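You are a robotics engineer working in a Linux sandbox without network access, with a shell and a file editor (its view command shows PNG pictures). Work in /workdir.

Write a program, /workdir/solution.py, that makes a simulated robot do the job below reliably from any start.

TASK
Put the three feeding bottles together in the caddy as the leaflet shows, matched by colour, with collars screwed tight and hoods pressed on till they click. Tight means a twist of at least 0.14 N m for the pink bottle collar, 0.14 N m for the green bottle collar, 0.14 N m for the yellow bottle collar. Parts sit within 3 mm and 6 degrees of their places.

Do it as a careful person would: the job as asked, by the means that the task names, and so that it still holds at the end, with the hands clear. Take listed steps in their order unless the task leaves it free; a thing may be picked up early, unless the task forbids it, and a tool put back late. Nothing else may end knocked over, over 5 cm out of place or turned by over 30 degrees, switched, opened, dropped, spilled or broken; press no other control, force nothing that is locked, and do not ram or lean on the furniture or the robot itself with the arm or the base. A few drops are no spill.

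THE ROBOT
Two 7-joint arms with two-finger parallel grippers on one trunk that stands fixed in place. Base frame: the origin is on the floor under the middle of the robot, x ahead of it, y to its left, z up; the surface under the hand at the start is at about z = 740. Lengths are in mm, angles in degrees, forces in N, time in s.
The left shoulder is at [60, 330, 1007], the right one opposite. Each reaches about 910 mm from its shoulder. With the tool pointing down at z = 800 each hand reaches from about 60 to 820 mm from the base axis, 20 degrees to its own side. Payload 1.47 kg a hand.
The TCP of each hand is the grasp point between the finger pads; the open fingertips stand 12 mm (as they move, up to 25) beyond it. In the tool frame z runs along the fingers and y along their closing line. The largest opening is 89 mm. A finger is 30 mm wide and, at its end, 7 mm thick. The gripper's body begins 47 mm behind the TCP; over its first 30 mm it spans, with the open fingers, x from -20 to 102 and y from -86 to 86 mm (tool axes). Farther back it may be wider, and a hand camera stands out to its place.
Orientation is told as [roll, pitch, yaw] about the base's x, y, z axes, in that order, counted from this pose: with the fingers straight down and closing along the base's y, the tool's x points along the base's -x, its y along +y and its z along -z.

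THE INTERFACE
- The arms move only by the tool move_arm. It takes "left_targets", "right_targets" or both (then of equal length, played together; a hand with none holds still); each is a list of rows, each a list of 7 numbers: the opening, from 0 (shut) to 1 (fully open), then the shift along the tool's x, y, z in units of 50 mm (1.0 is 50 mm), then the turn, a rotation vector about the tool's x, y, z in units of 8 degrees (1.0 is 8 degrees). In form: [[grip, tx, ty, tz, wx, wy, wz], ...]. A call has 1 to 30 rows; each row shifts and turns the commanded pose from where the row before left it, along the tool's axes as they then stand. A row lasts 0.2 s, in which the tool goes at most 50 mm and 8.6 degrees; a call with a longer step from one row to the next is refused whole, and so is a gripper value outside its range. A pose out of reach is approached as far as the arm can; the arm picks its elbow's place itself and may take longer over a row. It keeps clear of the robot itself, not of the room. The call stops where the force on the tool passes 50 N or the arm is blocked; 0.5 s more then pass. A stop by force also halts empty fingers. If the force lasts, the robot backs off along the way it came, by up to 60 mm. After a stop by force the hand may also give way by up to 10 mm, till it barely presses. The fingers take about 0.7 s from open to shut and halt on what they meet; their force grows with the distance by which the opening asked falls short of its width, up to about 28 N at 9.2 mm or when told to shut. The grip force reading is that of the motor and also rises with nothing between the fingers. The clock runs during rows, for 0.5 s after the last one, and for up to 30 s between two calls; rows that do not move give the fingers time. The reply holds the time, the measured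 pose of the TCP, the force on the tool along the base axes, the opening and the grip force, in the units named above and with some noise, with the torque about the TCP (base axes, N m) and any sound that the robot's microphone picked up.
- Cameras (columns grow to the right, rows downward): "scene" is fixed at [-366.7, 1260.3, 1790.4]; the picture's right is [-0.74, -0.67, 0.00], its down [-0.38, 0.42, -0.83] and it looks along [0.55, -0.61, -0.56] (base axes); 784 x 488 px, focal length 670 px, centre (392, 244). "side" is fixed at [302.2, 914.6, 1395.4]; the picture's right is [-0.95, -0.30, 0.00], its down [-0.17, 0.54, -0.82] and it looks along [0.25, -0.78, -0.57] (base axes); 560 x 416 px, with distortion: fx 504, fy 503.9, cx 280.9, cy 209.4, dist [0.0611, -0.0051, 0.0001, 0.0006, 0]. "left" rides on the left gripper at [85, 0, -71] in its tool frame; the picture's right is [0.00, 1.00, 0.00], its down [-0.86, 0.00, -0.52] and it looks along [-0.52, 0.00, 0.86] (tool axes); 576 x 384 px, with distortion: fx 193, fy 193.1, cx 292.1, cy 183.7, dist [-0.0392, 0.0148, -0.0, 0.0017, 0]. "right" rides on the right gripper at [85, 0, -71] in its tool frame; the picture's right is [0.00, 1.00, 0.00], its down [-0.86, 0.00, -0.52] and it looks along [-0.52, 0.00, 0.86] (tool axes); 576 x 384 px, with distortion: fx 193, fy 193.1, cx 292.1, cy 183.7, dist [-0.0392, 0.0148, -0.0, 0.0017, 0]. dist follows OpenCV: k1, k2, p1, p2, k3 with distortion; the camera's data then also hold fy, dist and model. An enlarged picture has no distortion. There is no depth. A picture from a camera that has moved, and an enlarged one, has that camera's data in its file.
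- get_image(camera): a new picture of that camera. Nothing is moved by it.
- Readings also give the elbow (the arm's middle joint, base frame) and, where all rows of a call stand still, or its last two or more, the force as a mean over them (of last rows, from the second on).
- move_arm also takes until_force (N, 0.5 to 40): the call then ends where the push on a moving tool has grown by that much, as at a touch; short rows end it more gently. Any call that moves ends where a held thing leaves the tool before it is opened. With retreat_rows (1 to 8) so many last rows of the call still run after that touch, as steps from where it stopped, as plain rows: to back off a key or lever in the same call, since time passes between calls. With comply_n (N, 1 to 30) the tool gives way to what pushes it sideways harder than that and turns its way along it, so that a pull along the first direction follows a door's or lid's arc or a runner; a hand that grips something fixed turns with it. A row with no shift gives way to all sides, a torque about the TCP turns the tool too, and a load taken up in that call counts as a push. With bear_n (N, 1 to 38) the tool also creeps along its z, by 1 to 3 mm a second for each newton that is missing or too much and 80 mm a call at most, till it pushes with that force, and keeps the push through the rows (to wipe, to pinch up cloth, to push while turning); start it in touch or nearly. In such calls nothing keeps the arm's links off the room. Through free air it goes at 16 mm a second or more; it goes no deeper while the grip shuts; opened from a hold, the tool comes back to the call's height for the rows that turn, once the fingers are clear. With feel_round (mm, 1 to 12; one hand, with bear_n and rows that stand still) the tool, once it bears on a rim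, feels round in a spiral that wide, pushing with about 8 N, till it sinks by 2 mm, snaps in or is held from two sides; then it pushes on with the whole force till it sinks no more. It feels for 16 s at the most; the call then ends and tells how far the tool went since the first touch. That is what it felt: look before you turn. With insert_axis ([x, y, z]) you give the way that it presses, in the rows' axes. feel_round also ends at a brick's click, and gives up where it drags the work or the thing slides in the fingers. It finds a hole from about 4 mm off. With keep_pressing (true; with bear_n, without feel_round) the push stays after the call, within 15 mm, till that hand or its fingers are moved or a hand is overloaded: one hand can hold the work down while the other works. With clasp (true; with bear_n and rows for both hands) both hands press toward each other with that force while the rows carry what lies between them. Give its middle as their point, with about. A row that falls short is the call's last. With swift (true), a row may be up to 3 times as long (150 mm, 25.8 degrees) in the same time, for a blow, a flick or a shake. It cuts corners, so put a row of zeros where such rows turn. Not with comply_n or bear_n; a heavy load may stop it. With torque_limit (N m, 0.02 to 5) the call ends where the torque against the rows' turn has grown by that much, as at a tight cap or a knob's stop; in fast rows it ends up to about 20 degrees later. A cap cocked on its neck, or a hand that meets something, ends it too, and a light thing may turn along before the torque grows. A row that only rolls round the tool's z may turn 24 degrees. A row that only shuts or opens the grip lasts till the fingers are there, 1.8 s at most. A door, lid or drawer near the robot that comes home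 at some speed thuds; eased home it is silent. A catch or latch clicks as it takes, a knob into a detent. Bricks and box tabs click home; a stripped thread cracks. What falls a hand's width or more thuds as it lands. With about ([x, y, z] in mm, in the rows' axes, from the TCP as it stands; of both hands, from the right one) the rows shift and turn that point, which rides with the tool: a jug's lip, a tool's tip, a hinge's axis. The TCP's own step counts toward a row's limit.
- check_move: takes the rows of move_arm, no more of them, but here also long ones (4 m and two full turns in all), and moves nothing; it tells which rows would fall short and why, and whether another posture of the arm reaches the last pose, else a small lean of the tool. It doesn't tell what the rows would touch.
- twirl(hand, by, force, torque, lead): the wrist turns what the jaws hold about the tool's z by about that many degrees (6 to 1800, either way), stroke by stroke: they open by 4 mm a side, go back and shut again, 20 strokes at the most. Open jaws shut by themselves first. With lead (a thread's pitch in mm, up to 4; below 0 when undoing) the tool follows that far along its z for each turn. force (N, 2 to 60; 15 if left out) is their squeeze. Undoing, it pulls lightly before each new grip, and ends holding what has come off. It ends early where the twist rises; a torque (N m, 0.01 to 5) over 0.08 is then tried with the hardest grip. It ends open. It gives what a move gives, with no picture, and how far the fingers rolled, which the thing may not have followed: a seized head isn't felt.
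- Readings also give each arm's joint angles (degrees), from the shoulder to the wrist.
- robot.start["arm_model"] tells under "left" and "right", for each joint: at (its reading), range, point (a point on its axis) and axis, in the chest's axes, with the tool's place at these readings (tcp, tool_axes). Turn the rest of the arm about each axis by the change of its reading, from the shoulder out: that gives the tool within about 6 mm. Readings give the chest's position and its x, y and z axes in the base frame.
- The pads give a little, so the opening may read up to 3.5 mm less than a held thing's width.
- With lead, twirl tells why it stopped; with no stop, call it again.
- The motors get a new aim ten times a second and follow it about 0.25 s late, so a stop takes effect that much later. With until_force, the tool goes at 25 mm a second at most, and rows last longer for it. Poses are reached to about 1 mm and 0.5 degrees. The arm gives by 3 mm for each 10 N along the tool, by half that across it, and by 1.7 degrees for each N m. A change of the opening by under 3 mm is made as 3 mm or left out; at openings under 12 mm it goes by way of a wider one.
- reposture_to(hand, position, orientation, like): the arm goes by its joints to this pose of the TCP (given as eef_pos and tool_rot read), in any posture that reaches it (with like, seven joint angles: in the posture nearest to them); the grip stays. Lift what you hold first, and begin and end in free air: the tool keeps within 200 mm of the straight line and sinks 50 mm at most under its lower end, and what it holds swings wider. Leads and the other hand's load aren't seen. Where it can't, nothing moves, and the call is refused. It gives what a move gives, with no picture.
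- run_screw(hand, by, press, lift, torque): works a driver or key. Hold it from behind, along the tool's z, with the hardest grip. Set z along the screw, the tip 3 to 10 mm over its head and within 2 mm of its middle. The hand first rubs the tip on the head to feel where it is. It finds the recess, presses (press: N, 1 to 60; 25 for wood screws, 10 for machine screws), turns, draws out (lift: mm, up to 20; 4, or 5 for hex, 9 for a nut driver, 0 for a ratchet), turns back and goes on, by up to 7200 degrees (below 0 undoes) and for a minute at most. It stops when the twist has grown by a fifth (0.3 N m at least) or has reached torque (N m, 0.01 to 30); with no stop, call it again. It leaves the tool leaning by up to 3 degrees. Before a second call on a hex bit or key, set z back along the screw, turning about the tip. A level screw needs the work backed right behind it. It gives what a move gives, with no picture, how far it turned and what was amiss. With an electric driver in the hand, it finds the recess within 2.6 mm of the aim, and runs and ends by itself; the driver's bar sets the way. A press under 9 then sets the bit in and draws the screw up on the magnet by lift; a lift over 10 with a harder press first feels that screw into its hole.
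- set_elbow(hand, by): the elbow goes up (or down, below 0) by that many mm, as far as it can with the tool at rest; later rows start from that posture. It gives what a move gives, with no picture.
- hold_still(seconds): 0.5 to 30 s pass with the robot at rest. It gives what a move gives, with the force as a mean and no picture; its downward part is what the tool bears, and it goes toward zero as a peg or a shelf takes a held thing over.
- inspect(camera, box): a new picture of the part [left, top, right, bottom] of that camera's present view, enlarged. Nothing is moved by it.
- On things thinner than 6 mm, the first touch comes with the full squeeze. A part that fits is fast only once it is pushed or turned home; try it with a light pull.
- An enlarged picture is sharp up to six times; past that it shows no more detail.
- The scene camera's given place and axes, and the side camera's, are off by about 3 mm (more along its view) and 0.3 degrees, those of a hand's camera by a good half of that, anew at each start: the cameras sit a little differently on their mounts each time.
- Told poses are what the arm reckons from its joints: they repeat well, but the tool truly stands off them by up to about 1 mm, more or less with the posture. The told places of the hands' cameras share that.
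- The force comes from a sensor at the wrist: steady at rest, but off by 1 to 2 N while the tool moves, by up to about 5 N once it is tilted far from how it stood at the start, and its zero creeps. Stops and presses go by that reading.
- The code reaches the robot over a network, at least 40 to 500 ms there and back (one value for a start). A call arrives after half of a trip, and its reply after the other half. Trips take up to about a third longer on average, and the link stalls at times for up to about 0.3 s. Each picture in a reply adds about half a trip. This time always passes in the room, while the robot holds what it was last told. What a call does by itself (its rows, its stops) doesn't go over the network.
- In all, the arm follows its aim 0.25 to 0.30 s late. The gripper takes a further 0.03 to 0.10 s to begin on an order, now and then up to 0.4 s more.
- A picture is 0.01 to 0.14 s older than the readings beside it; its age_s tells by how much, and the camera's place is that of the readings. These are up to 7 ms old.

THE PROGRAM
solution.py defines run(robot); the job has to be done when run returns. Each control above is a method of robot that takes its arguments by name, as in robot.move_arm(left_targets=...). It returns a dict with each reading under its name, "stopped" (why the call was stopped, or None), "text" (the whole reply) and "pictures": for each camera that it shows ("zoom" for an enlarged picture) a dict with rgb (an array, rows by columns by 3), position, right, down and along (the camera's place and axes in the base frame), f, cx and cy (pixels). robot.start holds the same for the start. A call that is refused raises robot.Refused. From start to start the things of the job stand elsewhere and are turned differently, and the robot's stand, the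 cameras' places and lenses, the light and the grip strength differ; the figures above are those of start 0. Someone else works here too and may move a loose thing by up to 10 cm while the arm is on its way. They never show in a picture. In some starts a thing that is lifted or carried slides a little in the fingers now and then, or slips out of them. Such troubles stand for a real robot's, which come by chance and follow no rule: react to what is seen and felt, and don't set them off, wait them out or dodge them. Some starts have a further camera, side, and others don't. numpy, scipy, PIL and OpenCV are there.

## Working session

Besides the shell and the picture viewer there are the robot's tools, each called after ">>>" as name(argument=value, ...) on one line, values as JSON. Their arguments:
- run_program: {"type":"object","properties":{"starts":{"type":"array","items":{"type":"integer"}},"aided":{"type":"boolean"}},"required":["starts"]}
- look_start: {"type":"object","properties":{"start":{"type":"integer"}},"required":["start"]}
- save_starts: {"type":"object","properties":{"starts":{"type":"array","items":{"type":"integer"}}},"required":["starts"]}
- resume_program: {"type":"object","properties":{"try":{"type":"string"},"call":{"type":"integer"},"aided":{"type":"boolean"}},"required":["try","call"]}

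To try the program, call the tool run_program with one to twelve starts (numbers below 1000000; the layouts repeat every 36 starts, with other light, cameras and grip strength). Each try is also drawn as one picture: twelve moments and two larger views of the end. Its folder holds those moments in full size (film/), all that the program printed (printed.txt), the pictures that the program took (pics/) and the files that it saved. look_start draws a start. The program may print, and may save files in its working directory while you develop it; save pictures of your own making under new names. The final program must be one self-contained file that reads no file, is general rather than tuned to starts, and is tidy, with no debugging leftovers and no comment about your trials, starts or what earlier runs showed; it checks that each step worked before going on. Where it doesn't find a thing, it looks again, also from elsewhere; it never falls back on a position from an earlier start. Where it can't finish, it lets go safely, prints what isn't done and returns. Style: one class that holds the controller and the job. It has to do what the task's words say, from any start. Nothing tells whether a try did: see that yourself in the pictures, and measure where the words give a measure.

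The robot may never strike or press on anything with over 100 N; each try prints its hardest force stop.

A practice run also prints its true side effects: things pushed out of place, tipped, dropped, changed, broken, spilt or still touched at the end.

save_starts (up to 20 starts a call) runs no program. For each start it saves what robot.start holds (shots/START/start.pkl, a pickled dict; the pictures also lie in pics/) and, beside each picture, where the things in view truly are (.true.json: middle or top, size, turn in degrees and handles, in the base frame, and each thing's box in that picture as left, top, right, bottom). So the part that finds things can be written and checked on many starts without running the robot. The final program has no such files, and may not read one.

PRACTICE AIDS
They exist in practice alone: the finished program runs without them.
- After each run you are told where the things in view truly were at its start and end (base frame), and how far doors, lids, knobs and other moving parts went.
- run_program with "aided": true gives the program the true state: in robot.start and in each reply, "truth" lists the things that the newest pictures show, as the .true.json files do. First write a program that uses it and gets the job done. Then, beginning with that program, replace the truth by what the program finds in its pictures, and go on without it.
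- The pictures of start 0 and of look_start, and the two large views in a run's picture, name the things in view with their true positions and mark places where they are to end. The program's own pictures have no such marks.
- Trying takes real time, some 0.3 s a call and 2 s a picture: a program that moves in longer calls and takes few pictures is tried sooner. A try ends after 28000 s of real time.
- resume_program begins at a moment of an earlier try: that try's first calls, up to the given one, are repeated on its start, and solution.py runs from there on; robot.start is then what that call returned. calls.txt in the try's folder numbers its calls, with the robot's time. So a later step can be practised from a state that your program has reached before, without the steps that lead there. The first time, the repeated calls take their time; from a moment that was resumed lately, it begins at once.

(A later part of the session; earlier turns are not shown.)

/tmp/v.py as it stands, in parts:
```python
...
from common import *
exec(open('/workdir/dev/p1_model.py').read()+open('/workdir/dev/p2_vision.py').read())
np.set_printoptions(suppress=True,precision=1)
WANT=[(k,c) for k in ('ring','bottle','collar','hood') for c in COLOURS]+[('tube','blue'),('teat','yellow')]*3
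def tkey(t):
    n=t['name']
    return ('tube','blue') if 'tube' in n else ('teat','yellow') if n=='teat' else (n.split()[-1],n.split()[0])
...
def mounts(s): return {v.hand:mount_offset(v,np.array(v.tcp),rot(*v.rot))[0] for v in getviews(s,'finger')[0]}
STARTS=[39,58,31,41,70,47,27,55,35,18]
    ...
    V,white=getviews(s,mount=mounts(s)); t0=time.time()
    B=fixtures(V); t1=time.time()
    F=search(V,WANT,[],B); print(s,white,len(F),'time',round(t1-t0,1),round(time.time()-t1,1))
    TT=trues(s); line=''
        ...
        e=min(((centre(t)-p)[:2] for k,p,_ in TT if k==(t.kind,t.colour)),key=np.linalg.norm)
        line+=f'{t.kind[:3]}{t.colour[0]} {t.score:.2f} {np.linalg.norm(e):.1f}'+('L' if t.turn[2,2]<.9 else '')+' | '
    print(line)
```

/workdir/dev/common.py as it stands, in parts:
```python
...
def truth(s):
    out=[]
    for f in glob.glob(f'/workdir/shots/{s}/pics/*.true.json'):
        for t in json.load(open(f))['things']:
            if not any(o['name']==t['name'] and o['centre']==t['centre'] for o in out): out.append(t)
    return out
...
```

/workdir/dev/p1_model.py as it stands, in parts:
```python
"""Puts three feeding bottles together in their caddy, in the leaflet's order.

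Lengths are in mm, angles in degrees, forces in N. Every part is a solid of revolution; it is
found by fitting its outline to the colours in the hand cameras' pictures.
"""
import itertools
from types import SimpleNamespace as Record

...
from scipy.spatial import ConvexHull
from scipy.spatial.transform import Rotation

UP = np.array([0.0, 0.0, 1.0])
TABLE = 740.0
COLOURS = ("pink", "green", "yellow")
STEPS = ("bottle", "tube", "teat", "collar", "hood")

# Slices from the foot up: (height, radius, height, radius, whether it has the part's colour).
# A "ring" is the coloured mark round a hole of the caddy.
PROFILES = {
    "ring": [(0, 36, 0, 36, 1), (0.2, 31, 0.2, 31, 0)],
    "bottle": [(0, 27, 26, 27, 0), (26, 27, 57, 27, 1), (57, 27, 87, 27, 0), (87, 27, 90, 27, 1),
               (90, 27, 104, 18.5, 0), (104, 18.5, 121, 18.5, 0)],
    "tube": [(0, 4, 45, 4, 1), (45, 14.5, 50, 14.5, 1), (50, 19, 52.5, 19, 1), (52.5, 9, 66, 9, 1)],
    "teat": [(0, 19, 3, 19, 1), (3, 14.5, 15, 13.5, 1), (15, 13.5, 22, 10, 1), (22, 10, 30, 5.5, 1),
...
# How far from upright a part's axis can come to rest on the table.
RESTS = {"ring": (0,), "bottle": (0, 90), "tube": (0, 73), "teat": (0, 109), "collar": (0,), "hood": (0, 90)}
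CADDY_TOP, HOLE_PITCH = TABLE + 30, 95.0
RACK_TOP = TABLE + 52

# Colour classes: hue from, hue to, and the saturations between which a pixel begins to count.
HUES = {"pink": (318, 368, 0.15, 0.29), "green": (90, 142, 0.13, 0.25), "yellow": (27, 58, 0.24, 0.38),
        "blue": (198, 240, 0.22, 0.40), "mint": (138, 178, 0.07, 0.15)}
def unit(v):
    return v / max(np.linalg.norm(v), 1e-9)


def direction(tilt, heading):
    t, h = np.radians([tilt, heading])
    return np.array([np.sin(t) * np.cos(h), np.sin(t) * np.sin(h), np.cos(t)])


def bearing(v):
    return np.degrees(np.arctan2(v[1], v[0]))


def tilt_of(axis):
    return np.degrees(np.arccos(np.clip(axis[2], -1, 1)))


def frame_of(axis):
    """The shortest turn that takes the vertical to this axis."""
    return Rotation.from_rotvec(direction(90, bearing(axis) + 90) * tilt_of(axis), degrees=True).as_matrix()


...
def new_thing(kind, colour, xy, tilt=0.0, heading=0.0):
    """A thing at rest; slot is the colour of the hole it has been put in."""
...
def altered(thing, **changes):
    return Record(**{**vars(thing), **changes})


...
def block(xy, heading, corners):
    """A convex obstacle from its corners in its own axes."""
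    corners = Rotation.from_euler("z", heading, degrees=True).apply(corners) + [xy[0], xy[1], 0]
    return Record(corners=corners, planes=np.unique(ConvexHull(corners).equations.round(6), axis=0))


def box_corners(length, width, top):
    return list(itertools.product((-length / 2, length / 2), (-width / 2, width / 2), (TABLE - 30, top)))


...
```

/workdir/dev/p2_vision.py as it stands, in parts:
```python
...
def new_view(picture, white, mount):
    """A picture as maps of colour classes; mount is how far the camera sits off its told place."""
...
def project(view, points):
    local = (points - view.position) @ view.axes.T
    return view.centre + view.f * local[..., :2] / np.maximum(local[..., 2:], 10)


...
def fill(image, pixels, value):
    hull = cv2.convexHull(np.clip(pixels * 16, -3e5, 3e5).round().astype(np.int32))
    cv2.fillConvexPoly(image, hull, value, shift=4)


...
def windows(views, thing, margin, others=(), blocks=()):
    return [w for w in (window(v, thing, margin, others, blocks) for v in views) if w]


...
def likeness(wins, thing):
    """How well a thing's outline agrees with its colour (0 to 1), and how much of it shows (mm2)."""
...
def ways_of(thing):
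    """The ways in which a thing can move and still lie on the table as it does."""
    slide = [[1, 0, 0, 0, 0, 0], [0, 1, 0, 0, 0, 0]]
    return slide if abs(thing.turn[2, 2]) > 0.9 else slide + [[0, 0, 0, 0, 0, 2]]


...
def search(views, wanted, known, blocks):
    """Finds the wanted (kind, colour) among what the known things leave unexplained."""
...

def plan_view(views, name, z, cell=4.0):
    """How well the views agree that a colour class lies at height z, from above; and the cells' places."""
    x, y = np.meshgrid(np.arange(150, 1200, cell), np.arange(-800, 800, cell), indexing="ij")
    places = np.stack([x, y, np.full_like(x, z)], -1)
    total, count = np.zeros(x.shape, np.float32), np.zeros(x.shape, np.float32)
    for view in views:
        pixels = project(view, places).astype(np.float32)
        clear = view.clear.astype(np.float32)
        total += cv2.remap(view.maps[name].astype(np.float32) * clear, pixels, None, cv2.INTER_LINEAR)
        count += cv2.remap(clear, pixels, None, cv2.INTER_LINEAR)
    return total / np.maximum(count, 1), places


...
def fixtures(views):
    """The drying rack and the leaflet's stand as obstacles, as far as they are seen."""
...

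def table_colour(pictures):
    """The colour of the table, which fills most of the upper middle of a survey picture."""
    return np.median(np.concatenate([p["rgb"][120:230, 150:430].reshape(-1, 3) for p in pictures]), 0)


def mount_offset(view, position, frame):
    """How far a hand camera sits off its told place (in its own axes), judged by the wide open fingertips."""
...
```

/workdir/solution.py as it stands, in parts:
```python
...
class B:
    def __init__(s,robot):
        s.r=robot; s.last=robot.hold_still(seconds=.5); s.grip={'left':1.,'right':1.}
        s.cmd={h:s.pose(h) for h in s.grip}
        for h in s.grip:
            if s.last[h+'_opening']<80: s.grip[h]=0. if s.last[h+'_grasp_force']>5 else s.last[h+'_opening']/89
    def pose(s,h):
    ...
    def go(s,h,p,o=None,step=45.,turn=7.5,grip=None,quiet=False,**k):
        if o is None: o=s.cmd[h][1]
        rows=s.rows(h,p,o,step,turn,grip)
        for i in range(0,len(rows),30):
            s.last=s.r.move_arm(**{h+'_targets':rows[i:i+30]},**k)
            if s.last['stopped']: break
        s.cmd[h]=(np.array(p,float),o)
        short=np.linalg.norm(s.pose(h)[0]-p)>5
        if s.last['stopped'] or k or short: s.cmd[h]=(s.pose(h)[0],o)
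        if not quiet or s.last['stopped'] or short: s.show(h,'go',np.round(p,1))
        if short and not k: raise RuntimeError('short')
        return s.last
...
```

```bash
cd /workdir; python - <<'E'
s=open('dev/p2_vision.py').read()
a=s.index('def plan_view'); b=s.index('def table_colour')
s=s[:a]+'''def plan_view(views, name, z):
    """How well the views agree (-0.5 to 0.5) that a colour class lies at height z, over the cells of PLAN."""
    total, count = np.zeros((2,) + PLAN.shape[:2], np.float32)
    for view in views:
        pixels = project(view, PLAN + UP * z).astype(np.float32)
        clear = view.clear.astype(np.float32)
        total += cv2.remap((view.maps[name].astype(np.float32) - 0.5) * clear, pixels, None, cv2.INTER_LINEAR)
        count += cv2.remap(clear, pixels, None, cv2.INTER_LINEAR)
    return total / np.maximum(count, 1)


def stencil_scores(image, stencil, heading, reach):
    """How well a stencil suits a plan view at each cell; stencil(x, y) is 1 inside a shape and -1 beside it."""
    x, y = np.meshgrid(*[np.arange(-reach, reach + 1, CELL)] * 2, indexing="ij")
    c, s = direction(90, heading)[:2]
    signs = stencil(c * x + s * y, c * y - s * x)
    weights = (signs > 0) / (signs > 0).sum() - (signs < 0) / (signs < 0).sum()
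    return cv2.filter2D(image, -1, weights.astype(np.float32), borderType=cv2.BORDER_CONSTANT)


def best_place(scores_at, headings):
    """The best score of the plan views that scores_at gives for each heading, with its place and heading."""
    best = (-np.inf, None, None)
    for heading in headings:
        scores = scores_at(heading)
        if scores.max() > best[0]:
            best = scores.max(), PLAN[np.unravel_index(scores.argmax(), scores.shape)], heading
    return best


def find_rings(views):
    """The three coloured rings of the caddy, or nothing."""
    def ring(x, y):
        off = np.abs(np.hypot(x, y) - 33.5)
        return 1.0 * (off < 2.5) - ((off > 5) & (off < 10))

    pink, green, yellow = (stencil_scores(plan_view(views, c, CADDY_TOP), ring, 0, 44) for c in COLOURS)

    def in_a_row(heading):
        pitch = np.round(direction(90, heading)[:2] * HOLE_PITCH / CELL).astype(int)
        return (np.roll(pink, pitch, (0, 1)) + green + np.roll(yellow, -pitch, (0, 1))) / 3

    score, place, heading = best_place(in_a_row, np.arange(0, 360, 1.5))
    note('rings', score, place, heading)
    if score < 0.2:
        return []
    return [new_thing("ring", colour, place + direction(90, heading) * HOLE_PITCH * (k - 1))
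            for k, colour in enumerate(COLOURS)]


def find_fixtures(views):
    """The drying rack and the leaflet's stand as obstacles, as far as they are seen."""
    def rack(x, y):
        return 2.0 * ((np.abs(x) < 22.5) & (np.abs(y) < 100)) - ((np.abs(x) < 35) & (np.abs(y) < 112))

    def stand(x, y):
        return 2.0 * ((np.abs(x - 30) < 30) & (np.abs(y) < 210)) - ((np.abs(x - 22) < 38) & (np.abs(y) < 260))

    blocks = []
    mint, pale = plan_view(views, "mint", RACK_TOP), plan_view(views, "pale", TABLE + 3)
    score, place, heading = best_place(lambda h: stencil_scores(mint, rack, h, 120), range(-30, 31, 3))
    note('rack', score, place, heading)
    if score > 0.25:
        blocks.append(block(place, heading, box_corners(46, 201, RACK_TOP)))
    score, place, heading = best_place(lambda h: stencil_scores(pale, stand, h, 270), range(-20, 21, 2))
    note('leaf', score, place, heading)
    if score > 0.25:
        side = ((-3, TABLE - 5), (150, TABLE + 268), (200, TABLE - 5))
        blocks.append(block(place, heading, [(x, y, z) for x, z in side for y in (-215, 215)]))
    return blocks


'''+s[b:]
s=s.replace('''    hull = cv2.convexHull(np.clip(pixels * 16, -3e5, 3e5).round().astype(np.int32))
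''','''    outward = pixels - pixels.mean(0)
    pixels = pixels - 0.5 * outward / (np.hypot(*outward.T)[:, None] + 0.5)  # filling adds half a pixel
    hull = cv2.convexHull(np.clip(pixels * 16, -3e5, 3e5).round().astype(np.int32))
''')
open('dev/p2_vision.py','w').write(s)
s=open('dev/p1_model.py').read()
s=s.replace('''RACK_TOP = TABLE + 52
''','''RACK_TOP = TABLE + 52
CELL = 2
PLAN = np.stack(np.meshgrid(np.arange(200.0, 1200, CELL), np.arange(-700.0, 700, CELL), [0.0], indexing="ij"), -1)[:, :, 0]
''').replace('"ring": (0,), ','')
open('dev/p1_model.py','w').write(s)
s=open('/tmp/v.py').read()
s=s.replace("('ring','bottle','collar','hood')","('bottle','collar','hood')").replace("B=fixtures(V); t1","B=find_fixtures(V); RG=find_rings(V); t1").replace("F=search(V,WANT,[],B);","F=search(V,WANT,RG,B)+[altered(r,score=likeness(windows(V,r,8),r)[0]) for r in RG];").replace("def tkey","def note(*a): print(*[np.round(x,2) if not isinstance(x,str) else x for x in a],end='; ')\ndef tkey").replace("print(s,white,","print(s,")
s=s.replace("line+=f'{t.kind[:3]}{t.colour[0]} {t.score:.2f} {np.linalg.norm(e):.1f}'+('L' if t.turn[2,2]<.9 else '')+' | '","K.setdefault(t.kind,[]).append((t.score,np.linalg.norm(e)))").replace("line=''","K={}").replace("print(line)","print('   ',*[f'{k} {min(a for a,b in v):.2f} {max(b for a,b in v):.1f} |' for k,v in sorted(K.items())])")
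open('/tmp/v.py','w').write(s)
E
python /tmp/v.py 39 58 31 41 70 > /tmp/o1 & python /tmp/v.py 47 27 55 35 18 > /tmp/o2; wait; cat /tmp/o1 /tmp/o2; cd /tmp; python - <<'E'
from v import *
print(np.mean([m for s in STARTS for m in mounts(s).values()],0).round(2).tolist())
E
```

```text
rack 0.67 [ 700. -220.    0.] 0; leaf 0.57 [866. -70.   0.] 0; rings 0.78 [600.  10.   0.] 265.5; 39 18 time 1.6 4.3
    bottle 0.75 1.9 | collar 0.77 1.0 | hood 0.87 1.8 | ring 0.70 1.8 | teat 0.86 1.3 | tube 0.81 1.5 |
rack 0.66 [ 550. -120.    0.] 0; leaf 0.61 [684.  46.   0.] 2; rings 0.64 [420.  74.   0.] 355.5; 58 18 time 1.4 6.8
    bottle 0.66 2.7 | collar 0.79 1.1 | hood 0.88 1.4 | ring 0.58 0.8 | teat 0.83 1.3 | tube 0.78 1.8 |
rack 0.64 [ 698. -120.    0.] 0; leaf 0.56 [864.  68.   0.] -2; rings 0.58 [594. 106.   0.] 274.5; 31 18 time 1.3 3.9
    bottle 0.77 2.1 | collar 0.77 1.6 | hood 0.86 3.1 | ring 0.49 1.8 | teat 0.86 1.8 | tube 0.77 3.1 |
rack 0.66 [700. -80.   0.] 0; leaf 0.59 [844.  64.   0.] 4; rings 0.54 [614. 142.   0.] 267.0; 41 18 time 1.4 3.3
    bottle 0.65 1.2 | collar 0.74 1.9 | hood 0.84 1.4 | ring 0.42 1.7 | teat 0.80 1.4 | tube 0.80 2.2 |
rack 0.68 [ 650. -224.    0.] 0; leaf 0.6 [812. -60.   0.] 0; rings 0.6 [518.  -6.   0.] 1.5; 70 18 time 1.4 3.4
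    bottle 0.65 2.0 | collar 0.78 1.7 | hood 0.85 1.0 | ring 0.51 0.8 | teat 0.86 1.7 | tube 0.76 2.0 |
rack 0.59 [ 748. -118.    0.] 0; leaf 0.56 [882.  50.   0.] -4; rings 0.52 [650. 168.   0.] 103.5; 47 18 time 1.7 3.9
    bottle 0.73 2.1 | collar 0.68 2.3 | hood 0.84 2.4 | ring 0.36 2.8 | teat 0.83 1.9 | tube 0.82 2.0 |
rack 0.67 [ 798. -220.    0.] 0; leaf 0.59 [948. -12.   0.] 2; rings 0.75 [684. -12.   0.] 270.0; 27 18 time 1.4 3.2
    bottle 0.62 0.6 | collar 0.79 1.4 | hood 0.85 1.3 | ring 0.65 1.9 | teat 0.84 1.6 | tube 0.86 1.6 |
rack 0.64 [ 748. -270.    0.] 0; leaf 0.55 [ 910. -128.    0.] 0; rings 0.49 [648. -14.   0.] 178.5; 55 18 time 1.4 3.2
    bottle 0.69 1.3 | collar 0.76 0.9 | hood 0.69 0.8 | ring 0.35 1.3 | teat 0.81 0.5 | tube 0.79 1.0 |
rack 0.74 [650. -70.   0.] 0; leaf 0.63 [794. 100.   0.] 2; rings 0.65 [500. 232.   0.] 4.5; 35 18 time 1.4 3.4
    bottle 0.71 2.0 | collar 0.75 0.8 | hood 0.83 1.0 | ring 0.52 1.8 | teat 0.84 1.1 | tube 0.84 0.9 |
rack 0.67 [ 602. -270.    0.] 0; leaf 0.63 [750.   8.   0.] -2; rings 0.52 [ 520. -108.    0.] 21.0; 18 18 time 1.5 4.8
    bottle 0.70 1.2 | collar 0.74 1.7 | hood 0.88 1.1 | ring 0.37 2.2 | teat 0.83 1.9 | tube 0.86 1.6 |
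[0.19, -0.02, -0.38]
```

```bash
cd /workdir; cat > dev/p3_job.py <<'E'


# ---------------------------------------------------------------- arms
# A pose is [x, y, z, lean towards x, lean towards y, heading]. The heading is that of the tool's x, where
# the camera sits; it is never wrapped, so that the wrist is not wound past its stop.

SIDES = {"left": 1, "right": -1}
SHOULDERS = {hand: np.array([60.0, side * 330, 1007]) for hand, side in SIDES.items()}
PARKED = {hand: np.array([380.0, side * 500, 1070, 30, 0, 0]) for hand, side in SIDES.items()}
WIDE_OPEN = 89.0
CAMERA_PLACE = np.array([84.4, 0, -70.5])
CAMERA_AXES = np.array([[0, 1, 0], [-0.856, 0, -0.517], [-0.517, 0, 0.856]])
GIVE_DOWN, GIVE_SIDEWAYS = 0.77, 0.25  # mm by which the arm yields to a newton
TILTS = (0, 8, 15, 22, 30, 38, 46, 55, 64, 73, 82)
NO_WAY = 1000.0

# How far up a part the fingertips stay, its width there, and the openings that hold it and free it.
GRIPS = {
    "bottle": Record(low=65, width=54, shut=0, free=74),
    "tube": Record(low=55.5, width=18, shut=0, free=44),
    "teat": Record(low=5.5, width=26, shut=25, free=48),
    "collar": Record(low=2, width=50.6, shut=0, free=70),
    "hood": Record(low=9, width=47, shut=46, free=70),
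}
SCREW_GRIP = Record(low=14, width=44.5, shut=0, free=62)
PRESS_GRIP = Record(low=50, width=0, shut=0, free=0)
# The height of each part's foot once it is set in, and how far above that it is lined up.
SEATS = {"bottle": TABLE + 6, "tube": TABLE + 77, "teat": TABLE + 129.5, "collar": TABLE + 121, "hood": TABLE + 129}
LEAD_IN = {"bottle": 32, "tube": 14, "teat": 20, "collar": 16, "hood": 14}
THREAD_PITCH, THREAD_TURN = 3.0, 720.0
TIGHT = 0.22  # N m, a margin over the 0.14 asked for


def axes_of(pose):
    lean = Rotation.from_rotvec([pose[4], -pose[3], 0], degrees=True)
    return (lean * Rotation.from_euler("z", pose[5], degrees=True)).as_matrix() * [1, -1, -1]


def pose_from(position, frame, near):
    """The pose of a tool frame, with the heading that lies nearest to the given one."""
    heading = bearing(frame_of(-frame[:, 2]).T @ frame[:, 0])
    lean = direction(90, bearing(frame[:, 2]))[:2] * tilt_of(-frame[:, 2])
    return np.array([*position, *lean, near + (heading - near + 180) % 360 - 180])


def shifted(pose, shift):
    return pose + np.append(shift, [0, 0, 0])


def fingertip(opening):
    """How far the fingertips stand beyond the TCP."""
    return np.sqrt(55 ** 2 - (opening / 2 - 9) ** 2) - 29.6


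def grip_pose(hand, foot, axis, grip, roll, tilt):
    """The pose that takes a part from this side (roll), with the tool tilted against the part's axis."""
    across = frame_of(axis) @ direction(90, roll)
    sin, cos = np.sin(np.radians(tilt)), np.cos(np.radians(tilt))
    x, z = across * cos + axis * sin, across * sin - axis * cos
    frame = np.column_stack([x, np.cross(z, x), z])
    aside = np.clip(tilt / 2, -7, 7)  # a tilted finger holds near its lower corner
    pad = foot + axis * (grip.low + (15 - abs(aside)) * abs(sin) + 8 * cos)
    position = pad - frame @ [-aside, 0, fingertip(grip.width) - 8]
    return pose_from(position, frame, bearing(foot - SHOULDERS[hand]))


@functools.lru_cache(None)
def hand_balls(width, free):
    """Balls (x, y, z, radius) that fill the hand as it shuts from one opening to the other."""
    balls, tip = [], fingertip(width)
    for side, x in itertools.product((-1, 1), (-11.5, -4, 4, 11.5)):
        balls += [(x, side * (o / 2 + 4.5), tip - z, 3.8) for o in (width, free) for z in (3.8, 11, 18)]
        balls += [(x * 0.7, side * (free / 2 + 8), tip - z, 7.5) for z in (28, 38, 48)]
    for side, x, k in itertools.product((-1, 1), (-8, 8), (0, 0.5, 1)):
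        balls.append((x, side * ((1 - k) * (free / 2 + 14) + k * (52 + 0.36 * free)), (1 - k) * (tip - 58) - k * 54, 13))
    balls += [(x, y, z, 24) for x in (-15, 15) for y in (-34, 0, 34) for z in (-70, -100, -135)]
    balls += [(x, y, -70, 26) for x in (50, 82) for y in (-10, 10)]
    balls += [(0, 0, z, 50) for z in (-175, -210, -245)]
    return np.array(balls, float)


def wrist_of(hand, pose):
    along = axes_of(pose)[:, 2]
    outward = unit((pose[:3] - SHOULDERS[hand]) * [1, 1, 0])
    outward = outward * max(-along[2], 0.05) + UP * (along @ outward)
    return pose[:3] - 247 * along - 76 * unit(outward - along * (outward @ along))


def stretch(hand, pose):
    """How far the wrist is from the shoulder; the arm spans 140 to 648."""
    return np.linalg.norm(wrist_of(hand, pose) - SHOULDERS[hand])


def arm_balls(hand, pose, grip):
    """Balls that fill hand, wrist and forearm in the base frame."""
    balls = hand_balls(grip.width, grip.free)
    wrist = wrist_of(hand, pose)
    forearm = wrist + np.outer((0, 60, 120, 180), unit(SHOULDERS[hand] + UP * 60 - wrist))
    return np.vstack([balls[:, :3] @ axes_of(pose).T + pose[:3], forearm]), np.append(balls[:, 3], [56] * 4)


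def posts_of(thing):
    """Upright posts (x, y, radius, top) that cover a thing."""
    axis, posts = thing.turn[:, 2], []
    for z0, r0, z1, r1, _ in PROFILES[thing.kind]:
        for k in np.linspace(0, 1, 2 + int((z1 - z0) * np.hypot(*axis[:2]) / 10)):
            centre, radius = thing.foot + axis * (z0 + k * (z1 - z0)), r0 + k * (r1 - r0)
            posts.append((*centre[:2], radius, centre[2] + radius * np.hypot(*axis[:2])))
    return posts


def clearance(centres, radii, posts, blocks):
    sideways = np.maximum(cdist(centres[:, :2], posts[:, :2]) - posts[:, 2], 0)
    gaps = np.hypot(sideways, np.maximum(centres[:, 2:] - posts[:, 3], 0)).min(1)
    for solid in blocks:
        gaps = np.minimum(gaps, (centres @ solid.planes[:, :3].T + solid.planes[:, 3]).max(1))
    return (gaps - radii).min()


def name_of(kind, colour):
    return f"the {colour} bottle" if kind == "bottle" else f"the {kind} of the {colour} bottle"


class BottleJob:
    """The controller and the job. A step that goes wrong raises RuntimeError and is then begun anew."""

    def __init__(self, robot):
        self.robot = robot
        self.reply = robot.start
        self.pose = {hand: self.measured(hand) for hand in SIDES}  # where each hand has been told to be
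        self.opening = dict.fromkeys(SIDES, WIDE_OPEN)
        self.white, self.mount, self.lens = {}, {}, {}
        self.things, self.fixtures = [], []
        self.held = None
        self.clicks = 0
        self.done = set()

    # ------------------------------------------------------------ moving

    def measured(self, hand):
        position = np.array(self.reply[hand + "_eef_pos"], float)
        frame = Rotation.from_euler("xyz", self.reply[hand + "_tool_rot"], degrees=True).as_matrix() * [-1, 1, -1]
        near = bearing(position - SHOULDERS[hand]) + SIDES[hand] * self.reply[hand + "_joint angles"][6]
        return pose_from(position, frame, near)

    def rows(self, hand, poses, step=45.0, turn=8.0):
        """Rows of move_arm that lead through the poses; a pose that is repeated is a short rest."""
        rows, here = [], self.pose[hand]
        for pose in poses:
            change = pose - here
            count = max(np.linalg.norm(change[:3]) / step, (np.hypot(*change[3:5]) + abs(change[5])) / turn)
            count = max(1, int(np.ceil(count - 1e-6)))
            for k in range(count):
                a, b = axes_of(here + change * k / count), axes_of(here + change * (k + 1) / count)
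                rows.append([self.opening[hand] / WIDE_OPEN, *(a.T @ change[:3] / count / 50),
                             *(Rotation.from_matrix(a.T @ b).as_rotvec(degrees=True) / 8)])
            here = pose
        return np.array(rows).tolist()

    def call(self, hand, rows, **guard):
        self.reply = self.robot.move_arm(**{hand + "_targets": rows}, **guard)
        self.clicks += any(line.startswith("heard") and ("snap" in line or "click" in line)
                           for line in self.reply["text"].splitlines())
        if self.held and self.held.hand == hand:
            now = self.measured(hand)
            self.held.part.foot = now[:3] + axes_of(now) @ self.held.foot
            self.held.part.turn = axes_of(now) @ self.held.turn
        return self.reply["stopped"]

    def move(self, hand, *poses, **guard):
        """Moves through the poses. With a guard it tells whether that ended the move."""
        rows = self.rows(hand, poses, step=8.0 if "until_force" in guard else 45.0)
        turning = any(np.abs(pose[3:] - self.pose[hand][3:]).max() > 0.01 for pose in poses)
        stopped = None
        for k in range(0, len(rows), 30):
            stopped = stopped or self.call(hand, rows[k:k + 30], **guard)
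        self.pose[hand] = poses[-1].copy()
        now = self.measured(hand)
        if stopped or (not guard and np.linalg.norm(now[:3] - poses[-1][:3]) > 45):
            self.pose[hand][:6 if turning else 3] = now[:6 if turning else 3]
            if not guard:
                raise RuntimeError(f"the {hand} arm stopped short ({stopped})")
        return bool(stopped)

    def settle(self, hand):
        """In free air: takes the hand's measured place as the one that it has been told."""
        self.pose[hand][:3] = self.measured(hand)[:3]

    def nudge(self, hand, shift):
        goal = shifted(self.pose[hand], shift)
        self.move(hand, goal, goal)

    def lower(self, hand, by, force):
        """Goes down till something is touched, and tells whether it was."""
        return self.move(hand, shifted(self.pose[hand], -UP * by), until_force=force)

    def fingers(self, hand, opening):
        """Opens or shuts the fingers, and gives the opening that they come to."""
        self.opening[hand] = opening
        self.call(hand, self.rows(hand, [self.pose[hand]]))
        return self.reply[hand + "_opening"]

    def ceiling(self):
        """The height above which a hand and its load pass over everything."""
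        standing = [t for t in self.things if not (self.held and t is self.held.part)]
        return max([TABLE + 121] + [post[3] for t in standing for post in posts_of(t)]) + 28

    def above(self, hand, pose, load=0.0, ceiling=None):
        """The pose raised to the ceiling; load is how far a part hangs under the TCP."""
        centres, radii = arm_balls(hand, pose, PRESS_GRIP)
        hang = max(load, pose[2] - (centres[:-3, 2] - radii[:-3]).min())
        return shifted(pose, UP * max(0.0, (ceiling or self.ceiling()) + hang - pose[2]))

    def load_at(self, hand, pose):
        if not (self.held and self.held.hand == hand):
            return 0.0
        points = self.held.part.points.reshape(-1, 3) @ self.held.turn.T + self.held.foot
        return -(points @ axes_of(pose)[2]).min()

    def rise(self, hand):
        high = self.above(hand, self.pose[hand], self.load_at(hand, self.pose[hand]))
        if high[2] > self.pose[hand][2] + 2:
            self.move(hand, high)
        self.settle(hand)

    def travel(self, hand, pose):
        """Goes up, and over to above this pose, with the other arm out of the way."""
        for other in SIDES:
            if other != hand and np.linalg.norm(self.pose[other] - PARKED[other]) > 15:
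                self.park(other)
        self.rise(hand)
        goal = self.above(hand, pose, self.load_at(hand, pose))
        self.move(hand, goal, goal)
        self.check_arrival(hand)

    def check_arrival(self, hand):
        now = self.measured(hand)
        off = Rotation.from_matrix(axes_of(now).T @ axes_of(self.pose[hand])).magnitude()
        if np.linalg.norm(now[:3] - self.pose[hand][:3]) > 10 or np.degrees(off) > 2:
            self.pose[hand] = now
            raise RuntimeError(f"the {hand} arm does not get there")
        self.settle(hand)

    def park(self, hand):
        self.rise(hand)
        self.move(hand, PARKED[hand])
        self.settle(hand)

    # ------------------------------------------------------------ looking

    def picture(self, hand, box=(0, 0, 576, 384)):
        return self.robot.inspect(camera=hand, box=[int(v) for v in box])["pictures"]["zoom"]

    def foresee(self, hand, pose):
        """A blank view from where a hand's camera would be."""
        frame = axes_of(pose)
        right, down, along = CAMERA_AXES @ frame.T
        blank = dict(self.lens[hand], rgb=np.ones((384, 576, 3)), position=pose[:3] + frame @ CAMERA_PLACE,
                     right=right, down=down, along=along)
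        return new_view(blank, np.ones(3), np.zeros(3))

    def look(self, hand, *things):
        """A view from a hand's camera, enlarged round the things if any are given."""
        box = (0, 0, 576, 384)
        if things:
            view = self.foresee(hand, self.pose[hand])
            pixels = np.vstack([project(view, t.points.reshape(-1, 3) @ t.turn.T + t.foot) for t in things])
            low, high = pixels.min(0) - 16, pixels.max(0) + 16
            half = np.clip(((high - low) / [6, 4]).max(), 20, 96) * np.array([3, 2])
            centre = np.clip((low + high) / 2, half, [576, 384] - half)
            box = (*(centre - half), *(centre + half))
        return new_view(self.picture(hand, box), self.white[hand], self.mount[hand])

    def blocks(self):
        rings = [t.foot for t in self.things if t.kind == "ring"]
        caddy = [block(np.mean(rings, 0), bearing(rings[2] - rings[0]), box_corners(272, 82, CADDY_TOP))] if rings else []
        return self.fixtures + caddy

    def in_slot(self, kind, slot):
        return next((t for t in self.things if t.kind == kind and t.slot == slot), None)

    def showing(self):
        """The things that are not covered by a part set on them."""
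        covers = {"tube": "teat", "teat": "hood"}
        return [t for t in self.things if not (t.slot and self.in_slot(covers.get(t.kind), t.slot))]

    def refit(self, views, thing, ways=None):
        """The thing where the views put it, how well it suits them there, and how much of it shows."""
        others, blocks = [t for t in self.showing() if t is not thing], self.blocks()
        for margin in (14, 6):
            wins = windows(views, thing, margin, others, blocks)
            if likeness(wins, thing)[1] < 40:
                return thing, 0.0, 0.0
            thing = fit(wins, thing, ways_of(thing) if ways is None else ways, margin / 5)
        return (thing, *likeness(windows(views, thing, 8, others, blocks), thing))

    def survey(self):
        """Looks down on the table from eight places and finds whatever is not yet in the caddy."""
        pictures = {hand: [] for hand in SIDES}
        for hand in SIDES:
            self.opening[hand] = WIDE_OPEN
            self.park(hand)
        for hand, side in SIDES.items():
            for x, y in ((400, 430), (400, 130), (620, 130), (620, 430)):
                self.move(hand, np.array([x, side * y, 1070, 33, 0, 0], float))
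                pictures[hand].append(self.picture(hand))
            if hand not in self.mount:
                self.calibrate(hand, pictures[hand])
            self.park(hand)
        views = [new_view(p, self.white[hand], self.mount[hand]) for hand in SIDES for p in pictures[hand]]
        self.fixtures = self.fixtures or find_fixtures(views)
        self.things = [t for t in self.things if t.slot]
        if not self.things:
            self.things = [altered(ring, slot=ring.colour) for ring in find_rings(views)]
        wanted = [(kind, PART_COLOURS.get(kind, slot)) for kind in STEPS for slot in COLOURS if not self.in_slot(kind, slot)]
        self.things += search(views, wanted, self.things, self.blocks())
        for thing in self.things:
            if thing.kind == "tube" and not thing.slot and thing.turn[2, 2] > 0.9:
                self.find_height(views, thing)
        note_survey(self, wanted)

    def calibrate(self, hand, pictures):
        self.white[hand] = table_colour(pictures)
        self.lens[hand] = {key: pictures[0][key] for key in ("f", "cx", "cy")}
        view = new_view(self.picture(hand, (166, 150, 418, 318)), self.white[hand], np.zeros(3))
        now = self.measured(hand)
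        self.mount[hand], score = mount_offset(view, now[:3], axes_of(now))
        note("mount", hand, self.mount[hand], score)

    def find_height(self, views, tube):
        """A tube close to the rack may hang on its edge, a little off the table."""
        top = np.append(tube.foot + UP * 45, 1)
        if any((solid.planes @ top).max() < 22 for solid in self.fixtures):
            foot = self.refit(views, tube, np.eye(6)[:3])[0].foot
            tube.foot = np.append(foot[:2], np.clip(foot[2], TABLE, TABLE + 8))

    def review(self, hand, part):
        """Checks from above a part that it and its neighbours still stand where they were."""
        view = self.look(hand)
        for thing in self.things:
            if not thing.slot and np.linalg.norm((thing.foot - part.foot)[:2]) < 230:
                fitted, score, shown = self.refit([view], thing)
                note_fit("review", fitted, score, shown, thing is part or score < 0.5)
                if thing is part and score > 0.45:
                    part.foot, part.turn = fitted.foot, fitted.turn
                elif score < 0.25 and shown > 400 or thing is part and shown > 250:
                    raise RuntimeError(f"a {thing.kind} is no longer where it was")

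    # ------------------------------------------------------------ planning

    def surroundings(self, part=None, slot=None):
        """What a hand has to keep clear of while it works on this part or in this slot."""
        others = [t for t in self.things if t is not part and t.kind != "ring" and not (slot and t.slot == slot)]
        posts = [post for t in others for post in posts_of(t)] or [(0, 0, 0, 0)]
        return Record(posts=np.array(posts), blocks=self.blocks(), ceiling=self.ceiling())

    def pose_cost(self, hand, pose, grip, load, around):
        """How awkward a pose is: leaning, twisted, far, near or cramped."""
        outward = bearing(pose[:3] - SHOULDERS[hand])
        twist, lean = abs(pose[5] - outward), np.hypot(*pose[3:5])
        if twist > 155 or lean > 85 or stretch(hand, pose) > 636:
            return NO_WAY
        spans = stretch(hand, pose), stretch(hand, self.above(hand, pose, load, around.ceiling))
        centres, radii = arm_balls(hand, pose, grip)
        if max(spans) > 638 or min(spans) < 185 or (centres[:, 2] - radii * np.where(radii > 8, 1.3, 1)).min() < TABLE + 0.5:
            return NO_WAY
        gap = clearance(centres, radii, around.posts, around.blocks)
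        askew = abs((bearing(pose[3:5]) - outward + 180) % 360 - 180)
        return (0.25 * lean + 0.003 * lean * askew + 0.03 * twist + 0.3 * max(0, twist - 120)
                + 0.15 * max(0, max(spans) - 600) + 0.1 * max(0, 280 - min(spans))
                + 0.5 * max(0, 14 - max(gap, 0)) ** 2 + NO_WAY / 3 * (gap < 1))

    def roll_costs(self, hand, foot, axis, grip, tilt, around, carrying=True):
        """The cost of each side from which a hand can come to a part."""
        first = bearing(foot - SHOULDERS[hand]) if axis[2] > 0.9 else bearing(axis)
        costs = {}
        for roll in first + np.arange(-180, 180, 15):
            pose = grip_pose(hand, foot, axis, grip, roll, tilt)
            costs[roll] = self.pose_cost(hand, pose, grip, carrying * (pose[2] - foot[2]), around)
        return costs

    def best_roll(self, *arguments):
        return min((cost, roll) for roll, cost in self.roll_costs(*arguments).items())

    def seat(self, kind, slot):
        under = self.in_slot("bottle", slot) or self.in_slot("ring", slot)
        return np.append(under.foot[:2], SEATS[kind])

    def plan(self, kind, slots):
        """Which part goes next into which slot, by which hand, and how it is held."""
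        grip = GRIPS[kind]
        parts = [t for t in self.things if t.kind == kind and not t.slot]
        lying = any(t.turn[2, 2] < 0.9 for t in parts)
        holds = list(itertools.product(SIDES, TILTS + (tuple(-t for t in TILTS[1:]) if lying else ())))
        picks, places, options = {}, {}, {}
        for k, part in enumerate(parts):
            around = self.surroundings(part)
            for hand, tilt in holds:
                picks[k, hand, tilt] = self.best_roll(hand, part.foot, part.turn[:, 2], grip, tilt, around)
        for slot in slots:
            around = self.surroundings(slot=slot)
            for hand, tilt in holds:
                places[slot, hand, tilt] = self.best_roll(hand, self.seat(kind, slot), UP, grip, tilt, around)
        for (k, part), slot in itertools.product(enumerate(parts), slots):
            if part.colour == PART_COLOURS.get(kind, slot):
                options[k, slot] = sorted((
                    Record(cost=picks[k, hand, tilt][0] + places[slot, hand, tilt][0], part=part, slot=slot, hand=hand,
                           tilt=tilt, pick_roll=picks[k, hand, tilt][1], place_roll=places[slot, hand, tilt][1])
                    for hand, tilt in holds), key=lambda option: option.cost)
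        matchings = ([options[pair] for pair in zip(order, slots) if pair in options]
                     for order in itertools.permutations(range(len(COLOURS)), len(slots)))
        matching = min(matchings, key=lambda m: sum(min(pair[0].cost, NO_WAY) - 2 * NO_WAY for pair in m))
        for option in sorted(itertools.chain(*matching), key=lambda option: option.cost):
            if option.cost < NO_WAY / 3 and self.within_reach(option):
                return option
        raise RuntimeError(f"no {kind} is in sight and within reach")

    def pick_pose(self, plan):
        return grip_pose(plan.hand, plan.part.foot, plan.part.turn[:, 2], GRIPS[plan.part.kind], plan.pick_roll, plan.tilt)

    def place_pose(self, plan):
        kind = plan.part.kind
        return grip_pose(plan.hand, self.seat(kind, plan.slot), UP, GRIPS[kind], plan.place_roll, plan.tilt)

    def within_reach(self, plan):
        """Asks the robot whether the arm can follow the whole way."""
        hand, pick, place = plan.hand, self.pick_pose(plan), self.place_pose(plan)
        over_pick = self.above(hand, pick, pick[2] - plan.part.foot[2])
        over_place = self.above(hand, place, place[2] - SEATS[plan.part.kind])
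        rows = self.rows(hand, [over_pick, pick, over_pick, over_place, place], step=150, turn=45)
        verdict = self.robot.check_move(**{hand + "_targets": rows[:30]})["text"]
        note("check", hand, plan.tilt, plan.cost, verdict[:200])
        return "fall short" not in verdict

    # ------------------------------------------------------------ handling

    def pick(self, plan):
        hand, part, grip = plan.hand, plan.part, GRIPS[plan.part.kind]
        self.opening[hand] = grip.free
        self.travel(hand, self.pick_pose(plan))
        self.review(hand, part)
        goal = self.pick_pose(plan)
        height = max(post[3] for post in posts_of(part)) + 35 - goal[2]
        self.move(hand, shifted(self.pose[hand], (goal - self.pose[hand])[:3] * [1, 1, 0]), shifted(goal, UP * height))
        if self.lower(hand, height, 6):
            raise RuntimeError(f"the fingers met something beside a {part.kind}")
        self.settle(hand)
        fitted, score, shown = self.refit([self.look(hand, part)], part)
        note_fit("grasp", fitted, score, shown)
        if score < 0.45 or np.linalg.norm(fitted.foot - part.foot) > 8:
            raise RuntimeError(f"the {part.kind} is not between the fingers")
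        part.foot, part.turn = fitted.foot, fitted.turn
        off = (self.pick_pose(plan) - self.pose[hand])[:3]
        if np.linalg.norm(off) > 1.2:
            self.nudge(hand, off)
        width = self.fingers(hand, grip.shut)
        note("width", width, self.reply[hand + "_grasp_force"], off)
        if abs(width - grip.width) > 4:
            raise RuntimeError(f"the fingers have not got the {part.kind}")
        now = self.measured(hand)
        frame = axes_of(now)
        self.held = Record(hand=hand, part=part, foot=frame.T @ (part.foot - now[:3]) * [1, 0, 1],
                           turn=frame_of(unit(frame.T @ part.turn[:, 2] * [1, 0, 1])), origin=self.pose[hand].copy())
        self.rise(hand)

    def release(self):
        hand, grip = self.held.hand, GRIPS[self.held.part.kind]
        self.held = None
        self.fingers(hand, grip.free)
        self.rise(hand)

    def vantage(self, hand, pose, target):
        """The pose near this one from which the camera sees most of a target past the hand's load."""
        best, part = (-1, pose), self.held.part
        pose = self.above(hand, pose, self.load_at(hand, pose))
        for back in (0, -40, 60, 120, 170):
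            there = shifted(pose, -direction(90, pose[5]) * back)
            load = altered(part, foot=there[:3] + axes_of(there) @ self.held.foot, turn=axes_of(there) @ self.held.turn)
            others = [load if t is part else t for t in self.showing()]
            shown = likeness(windows([self.foresee(hand, there)], target, 6, others), target)[1]
            if shown > 1.25 * best[0] and 185 < stretch(hand, there) < 638:
                best = shown, there
        return best[1]

    def place(self, plan):
        hand, part, slot, kind = plan.hand, plan.part, plan.slot, plan.part.kind
        target = self.in_slot({"bottle": "ring", "teat": "tube", "hood": "collar"}.get(kind, "bottle"), slot)
        self.travel(hand, self.vantage(hand, self.place_pose(plan), target))
        view = self.look(hand, target, part)
        fitted, score, shown = self.refit([view], target)
        note_fit("target", fitted, score, shown)
        note_held(self, view)
        if score < 0.4 or np.linalg.norm(fitted.foot - target.foot) > 8:
            raise RuntimeError(f"the place for {name_of(kind, slot)} is not where it was")
        target.foot = fitted.foot
        seat = np.append(target.foot[:2], SEATS[kind])
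        self.nudge(hand, (seat - part.foot) * [1, 1, 0])
        for _ in range(3):
            off = seat + UP * LEAD_IN[kind] - part.foot
            if np.linalg.norm(off) < 0.4:
                break
            self.nudge(hand, off)
        note_held(self, self.look(hand, target, part))
        touched = self.lower(hand, LEAD_IN[kind] + 8, 4)
        note("touch", touched, part.foot - seat, self.reply[hand + "_force"])
        if abs(part.foot[2] - seat[2]) > 2.5:
            raise RuntimeError(f"{name_of(kind, slot)} does not go in")
        self.release()
        part.foot, part.turn, part.slot = seat, np.eye(3), slot
        if kind == "tube":
            part.points, part.coloured = part.points[2:], part.coloured[2:]
        fitted, score, shown = self.refit([self.look(hand, part)], part)
        note_fit("placed", fitted, score, shown)

    def work_pose(self, thing, grip, span=0):
        """The hand, tilt and range of rolls (high to low) with which to work on a thing in the caddy."""
        around, options = self.surroundings(slot=thing.slot), []
        for hand, tilt in itertools.product(SIDES, TILTS[:7]):
            costs = self.roll_costs(hand, thing.foot, UP, grip, tilt, around, False)
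            rolls = sorted(costs, reverse=True)
            best = min(rolls, key=costs.get)
            runs = (list(run) for _, run in itertools.groupby(rolls, lambda roll: costs[roll] < costs[best] + 14))
            run = next(run for run in runs if best in run) if span else [best]
            idle = np.linalg.norm(self.pose[hand] - PARKED[hand]) < 15
            options.append((costs[best] + 0.5 * max(0, span - (run[0] - run[-1])) + 3 * idle, hand, tilt, run[0], run[-1]))
        if min(options)[0] > NO_WAY / 3:
            raise RuntimeError(f"{name_of(thing.kind, thing.slot)} is out of reach")
        return min(options)[1:]

    def go_to_work(self, hand, thing, grip, roll, tilt):
        """Goes above a thing in the caddy and measures its place from there."""
        self.opening[hand] = max(grip.free, 62)
        self.travel(hand, grip_pose(hand, thing.foot, UP, grip, roll, tilt))
        fitted, score, shown = self.refit([self.look(hand, thing)], thing)
        note_fit("work", fitted, score, shown)
        if score < 0.45 or np.linalg.norm(fitted.foot - thing.foot) > 8:
            raise RuntimeError(f"{name_of(thing.kind, thing.slot)} is not where it was")
        thing.foot = fitted.foot

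    def wrench(self, hand, zero, about):
        """The force on the tool and the torque about the vertical through a point, less the reading in free air."""
        now = self.measured(hand)
        force, moment = np.array([self.reply[hand + "_force"], self.reply[hand + "_moment"]]) - zero @ axes_of(now).T
        return force, (moment + np.cross(now[:3] - about, force) / 1000)[2]

    def free_reading(self, hand):
        self.move(hand, *[self.pose[hand]] * 3)
        return np.array([self.reply[hand + "_force"], self.reply[hand + "_moment"]]) @ axes_of(self.measured(hand))

    def screw(self, slot):
        """Turns a collar down while pressing on it: the push keeps the bottle from turning along."""
        collar = self.in_slot("collar", slot)
        hand, tilt, first, last = self.work_pose(collar, SCREW_GRIP, span=120)
        note("screw", hand, tilt, first, last)
        self.go_to_work(hand, collar, SCREW_GRIP, (first + last) / 2, tilt)
        turned, push = 0.0, 13.0

        def at(roll, give=np.zeros(3)):
            return shifted(grip_pose(hand, collar.foot, UP, SCREW_GRIP, roll, tilt), give)

        self.move(hand, at((first + last) / 2, UP * 2))
        roll = (first + last) / 2
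        while turned < THREAD_TURN + 720:
            self.move(hand, *[at(r) for r in np.linspace(roll, first, 2 + int((first - roll) / 7.5))])
            self.settle(hand)
            self.move(hand, at(first))
            zero = self.free_reading(hand)
            width = self.fingers(hand, 0)
            note("stroke", width, turned)
            if abs(width - SCREW_GRIP.width) > 3:
                raise RuntimeError(f"the fingers have not got {name_of('collar', slot)}")
            roll, give, torque = first, np.zeros(3), 0.0
            force = np.zeros(3)
            while roll > last and torque < TIGHT:
                give += np.append(force[:2] * GIVE_SIDEWAYS, (force[2] - push) * GIVE_DOWN)
                way = [at(roll, give)]
                angle = 0 if abs(force[2] - push) > 5 else min(roll - last, 75 if push < 20 else 22.5)
                for _ in range(int(round(angle / 7.5))):
                    roll, turned = roll - 7.5, turned + 7.5
                    collar.foot[2] = SEATS["collar"] - THREAD_PITCH * min(turned, THREAD_TURN) / 360
                    way.append(at(roll, give))
                self.move(hand, *way, way[-1], way[-1])
                force, torque = self.wrench(hand, zero, collar.foot + UP * 17)
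                note("   turn", turned, force, torque, give, self.measured(hand)[2] - at(roll)[2])
                if angle and torque > 0.09:
                    push = 26.0 if push < 20 else min(push + 5, 36.0)
                torque *= bool(angle)
                if abs(give[2]) > 40:
                    raise RuntimeError(f"the fingers slide on {name_of('collar', slot)}")
            self.move(hand, at(roll))
            self.fingers(hand, SCREW_GRIP.free)
            if torque >= TIGHT:
                self.rise(hand)
                return
        raise RuntimeError(f"{name_of('collar', slot)} does not get tight")

    def press(self, slot):
        """Presses a hood with the shut fingertips till it clicks."""
        hood = self.in_slot("hood", slot)
        hand, tilt, roll, _ = self.work_pose(hood, PRESS_GRIP)
        self.go_to_work(hand, hood, PRESS_GRIP, roll, tilt)
        self.fingers(hand, 0)
        goal = grip_pose(hand, hood.foot, UP, PRESS_GRIP, roll, tilt)
        self.move(hand, shifted(goal, UP * 10))
        zero, clicks = self.free_reading(hand), self.clicks
        self.lower(hand, 20, 4)
        note("hood top", self.measured(hand)[:3] - goal[:3])
        force, rest = np.zeros(3), self.pose[hand].copy()
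        for _ in range(16):
            if self.clicks > clicks or force[2] > 41:
                break
            self.nudge(hand, np.append(force[:2] * GIVE_SIDEWAYS, -min(5.0, (44 - force[2]) * GIVE_DOWN)))
            force = self.wrench(hand, zero, hood.foot)[0]
            note("   press", force, self.measured(hand)[:3] - goal[:3], self.clicks - clicks)
        self.move(hand, rest)
        self.rise(hand)
        if self.clicks == clicks:
            raise RuntimeError(f"{name_of('hood', slot)} does not click")
        hood.foot[2] -= 1

    def recover(self):
        """After a setback: puts back what a hand still holds, and takes the hands up."""
        if self.held:
            hand, grip = self.held.hand, GRIPS[self.held.part.kind]
            if abs(self.reply[hand + "_opening"] - grip.width) < 4:
                self.travel(hand, self.held.origin)
                self.move(hand, shifted(self.held.origin, UP * 20))
                self.lower(hand, 19.5, 4)
            self.release()
        for hand in SIDES:
            if self.opening[hand] < 50:
                self.fingers(hand, 62)
            self.rise(hand)

    # ------------------------------------------------------------ the job

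    def do_step(self, kind):
        finish = {"collar": self.screw, "hood": self.press}.get(kind)
        while True:
            slots = [slot for slot in COLOURS if (kind, slot) not in self.done]
            if not slots:
                return
            slot = next((s for s in slots if self.in_slot(kind, s)), None)
            if not slot:
                plan = self.plan(kind, slots)
                note("PLAN", kind, plan.slot, plan.hand, plan.tilt, plan.cost, plan.part.foot, self.pick_pose(plan)[3:], self.place_pose(plan)[3:])
                self.pick(plan)
                self.place(plan)
                slot = plan.slot
            if finish:
                finish(slot)
            self.done.add((kind, slot))

    def run(self):
        for _ in range(4):
            try:
                self.recover()
                self.survey()
                for kind in STEPS:
                    self.do_step(kind)
                break
            except (RuntimeError, self.robot.Refused) as setback:
                print("Setback:", setback)
        self.recover()
        for hand in SIDES:
            self.park(hand)
        left = [name_of(kind, slot) for kind in STEPS for slot in COLOURS if (kind, slot) not in self.done]
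        print("Not done: " + ", ".join(left) if left else "All three bottles are put together.")


def run(robot):
    BottleJob(robot).run()
E
python - <<'E'
s=open('dev/p1_model.py').read()
s=s.replace("import itertools\n","import functools\nimport itertools\n").replace("from scipy.spatial.transform","from scipy.spatial.distance import cdist\nfrom scipy.spatial.transform")
s=s.replace('''"collar", "hood")

''','''"collar", "hood")
PART_COLOURS = {"tube": "blue", "teat": "yellow"}  # the other parts have their bottle's colour

''',1)
open('dev/p1_model.py','w').write(s)
E
cat > dev/debug.py <<'E'


# ======== development logging
import pickle, time, traceback
np.set_printoptions(suppress=True, precision=2)
LOG = Record(truth=[], calls=0, job=None, lines=[], pics=[], last=None)


def note(*a):
    def f(x):
        if isinstance(x, np.ndarray): return str(np.round(x, 1).tolist())
        return f"{x:.2f}" if isinstance(x, (float, np.floating)) else str(x)
    LOG.lines.append(f"#{LOG.calls} " + " ".join(f(x) for x in a))


def true_of(t):
    H = {"bottle": 121, "tube": 66.5, "teat": 42, "collar": 20, "hood": 50}
    if t.kind == "ring":
        c = [np.array(u["centre"]) + (COLOURS.index(t.colour) - 1) * 95 * direction(90, u["yaw"]) + UP * 15 for u in LOG.truth if "caddy" in u["name"]]
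        return (t.foot - c[0], 0) if c else (None, None)
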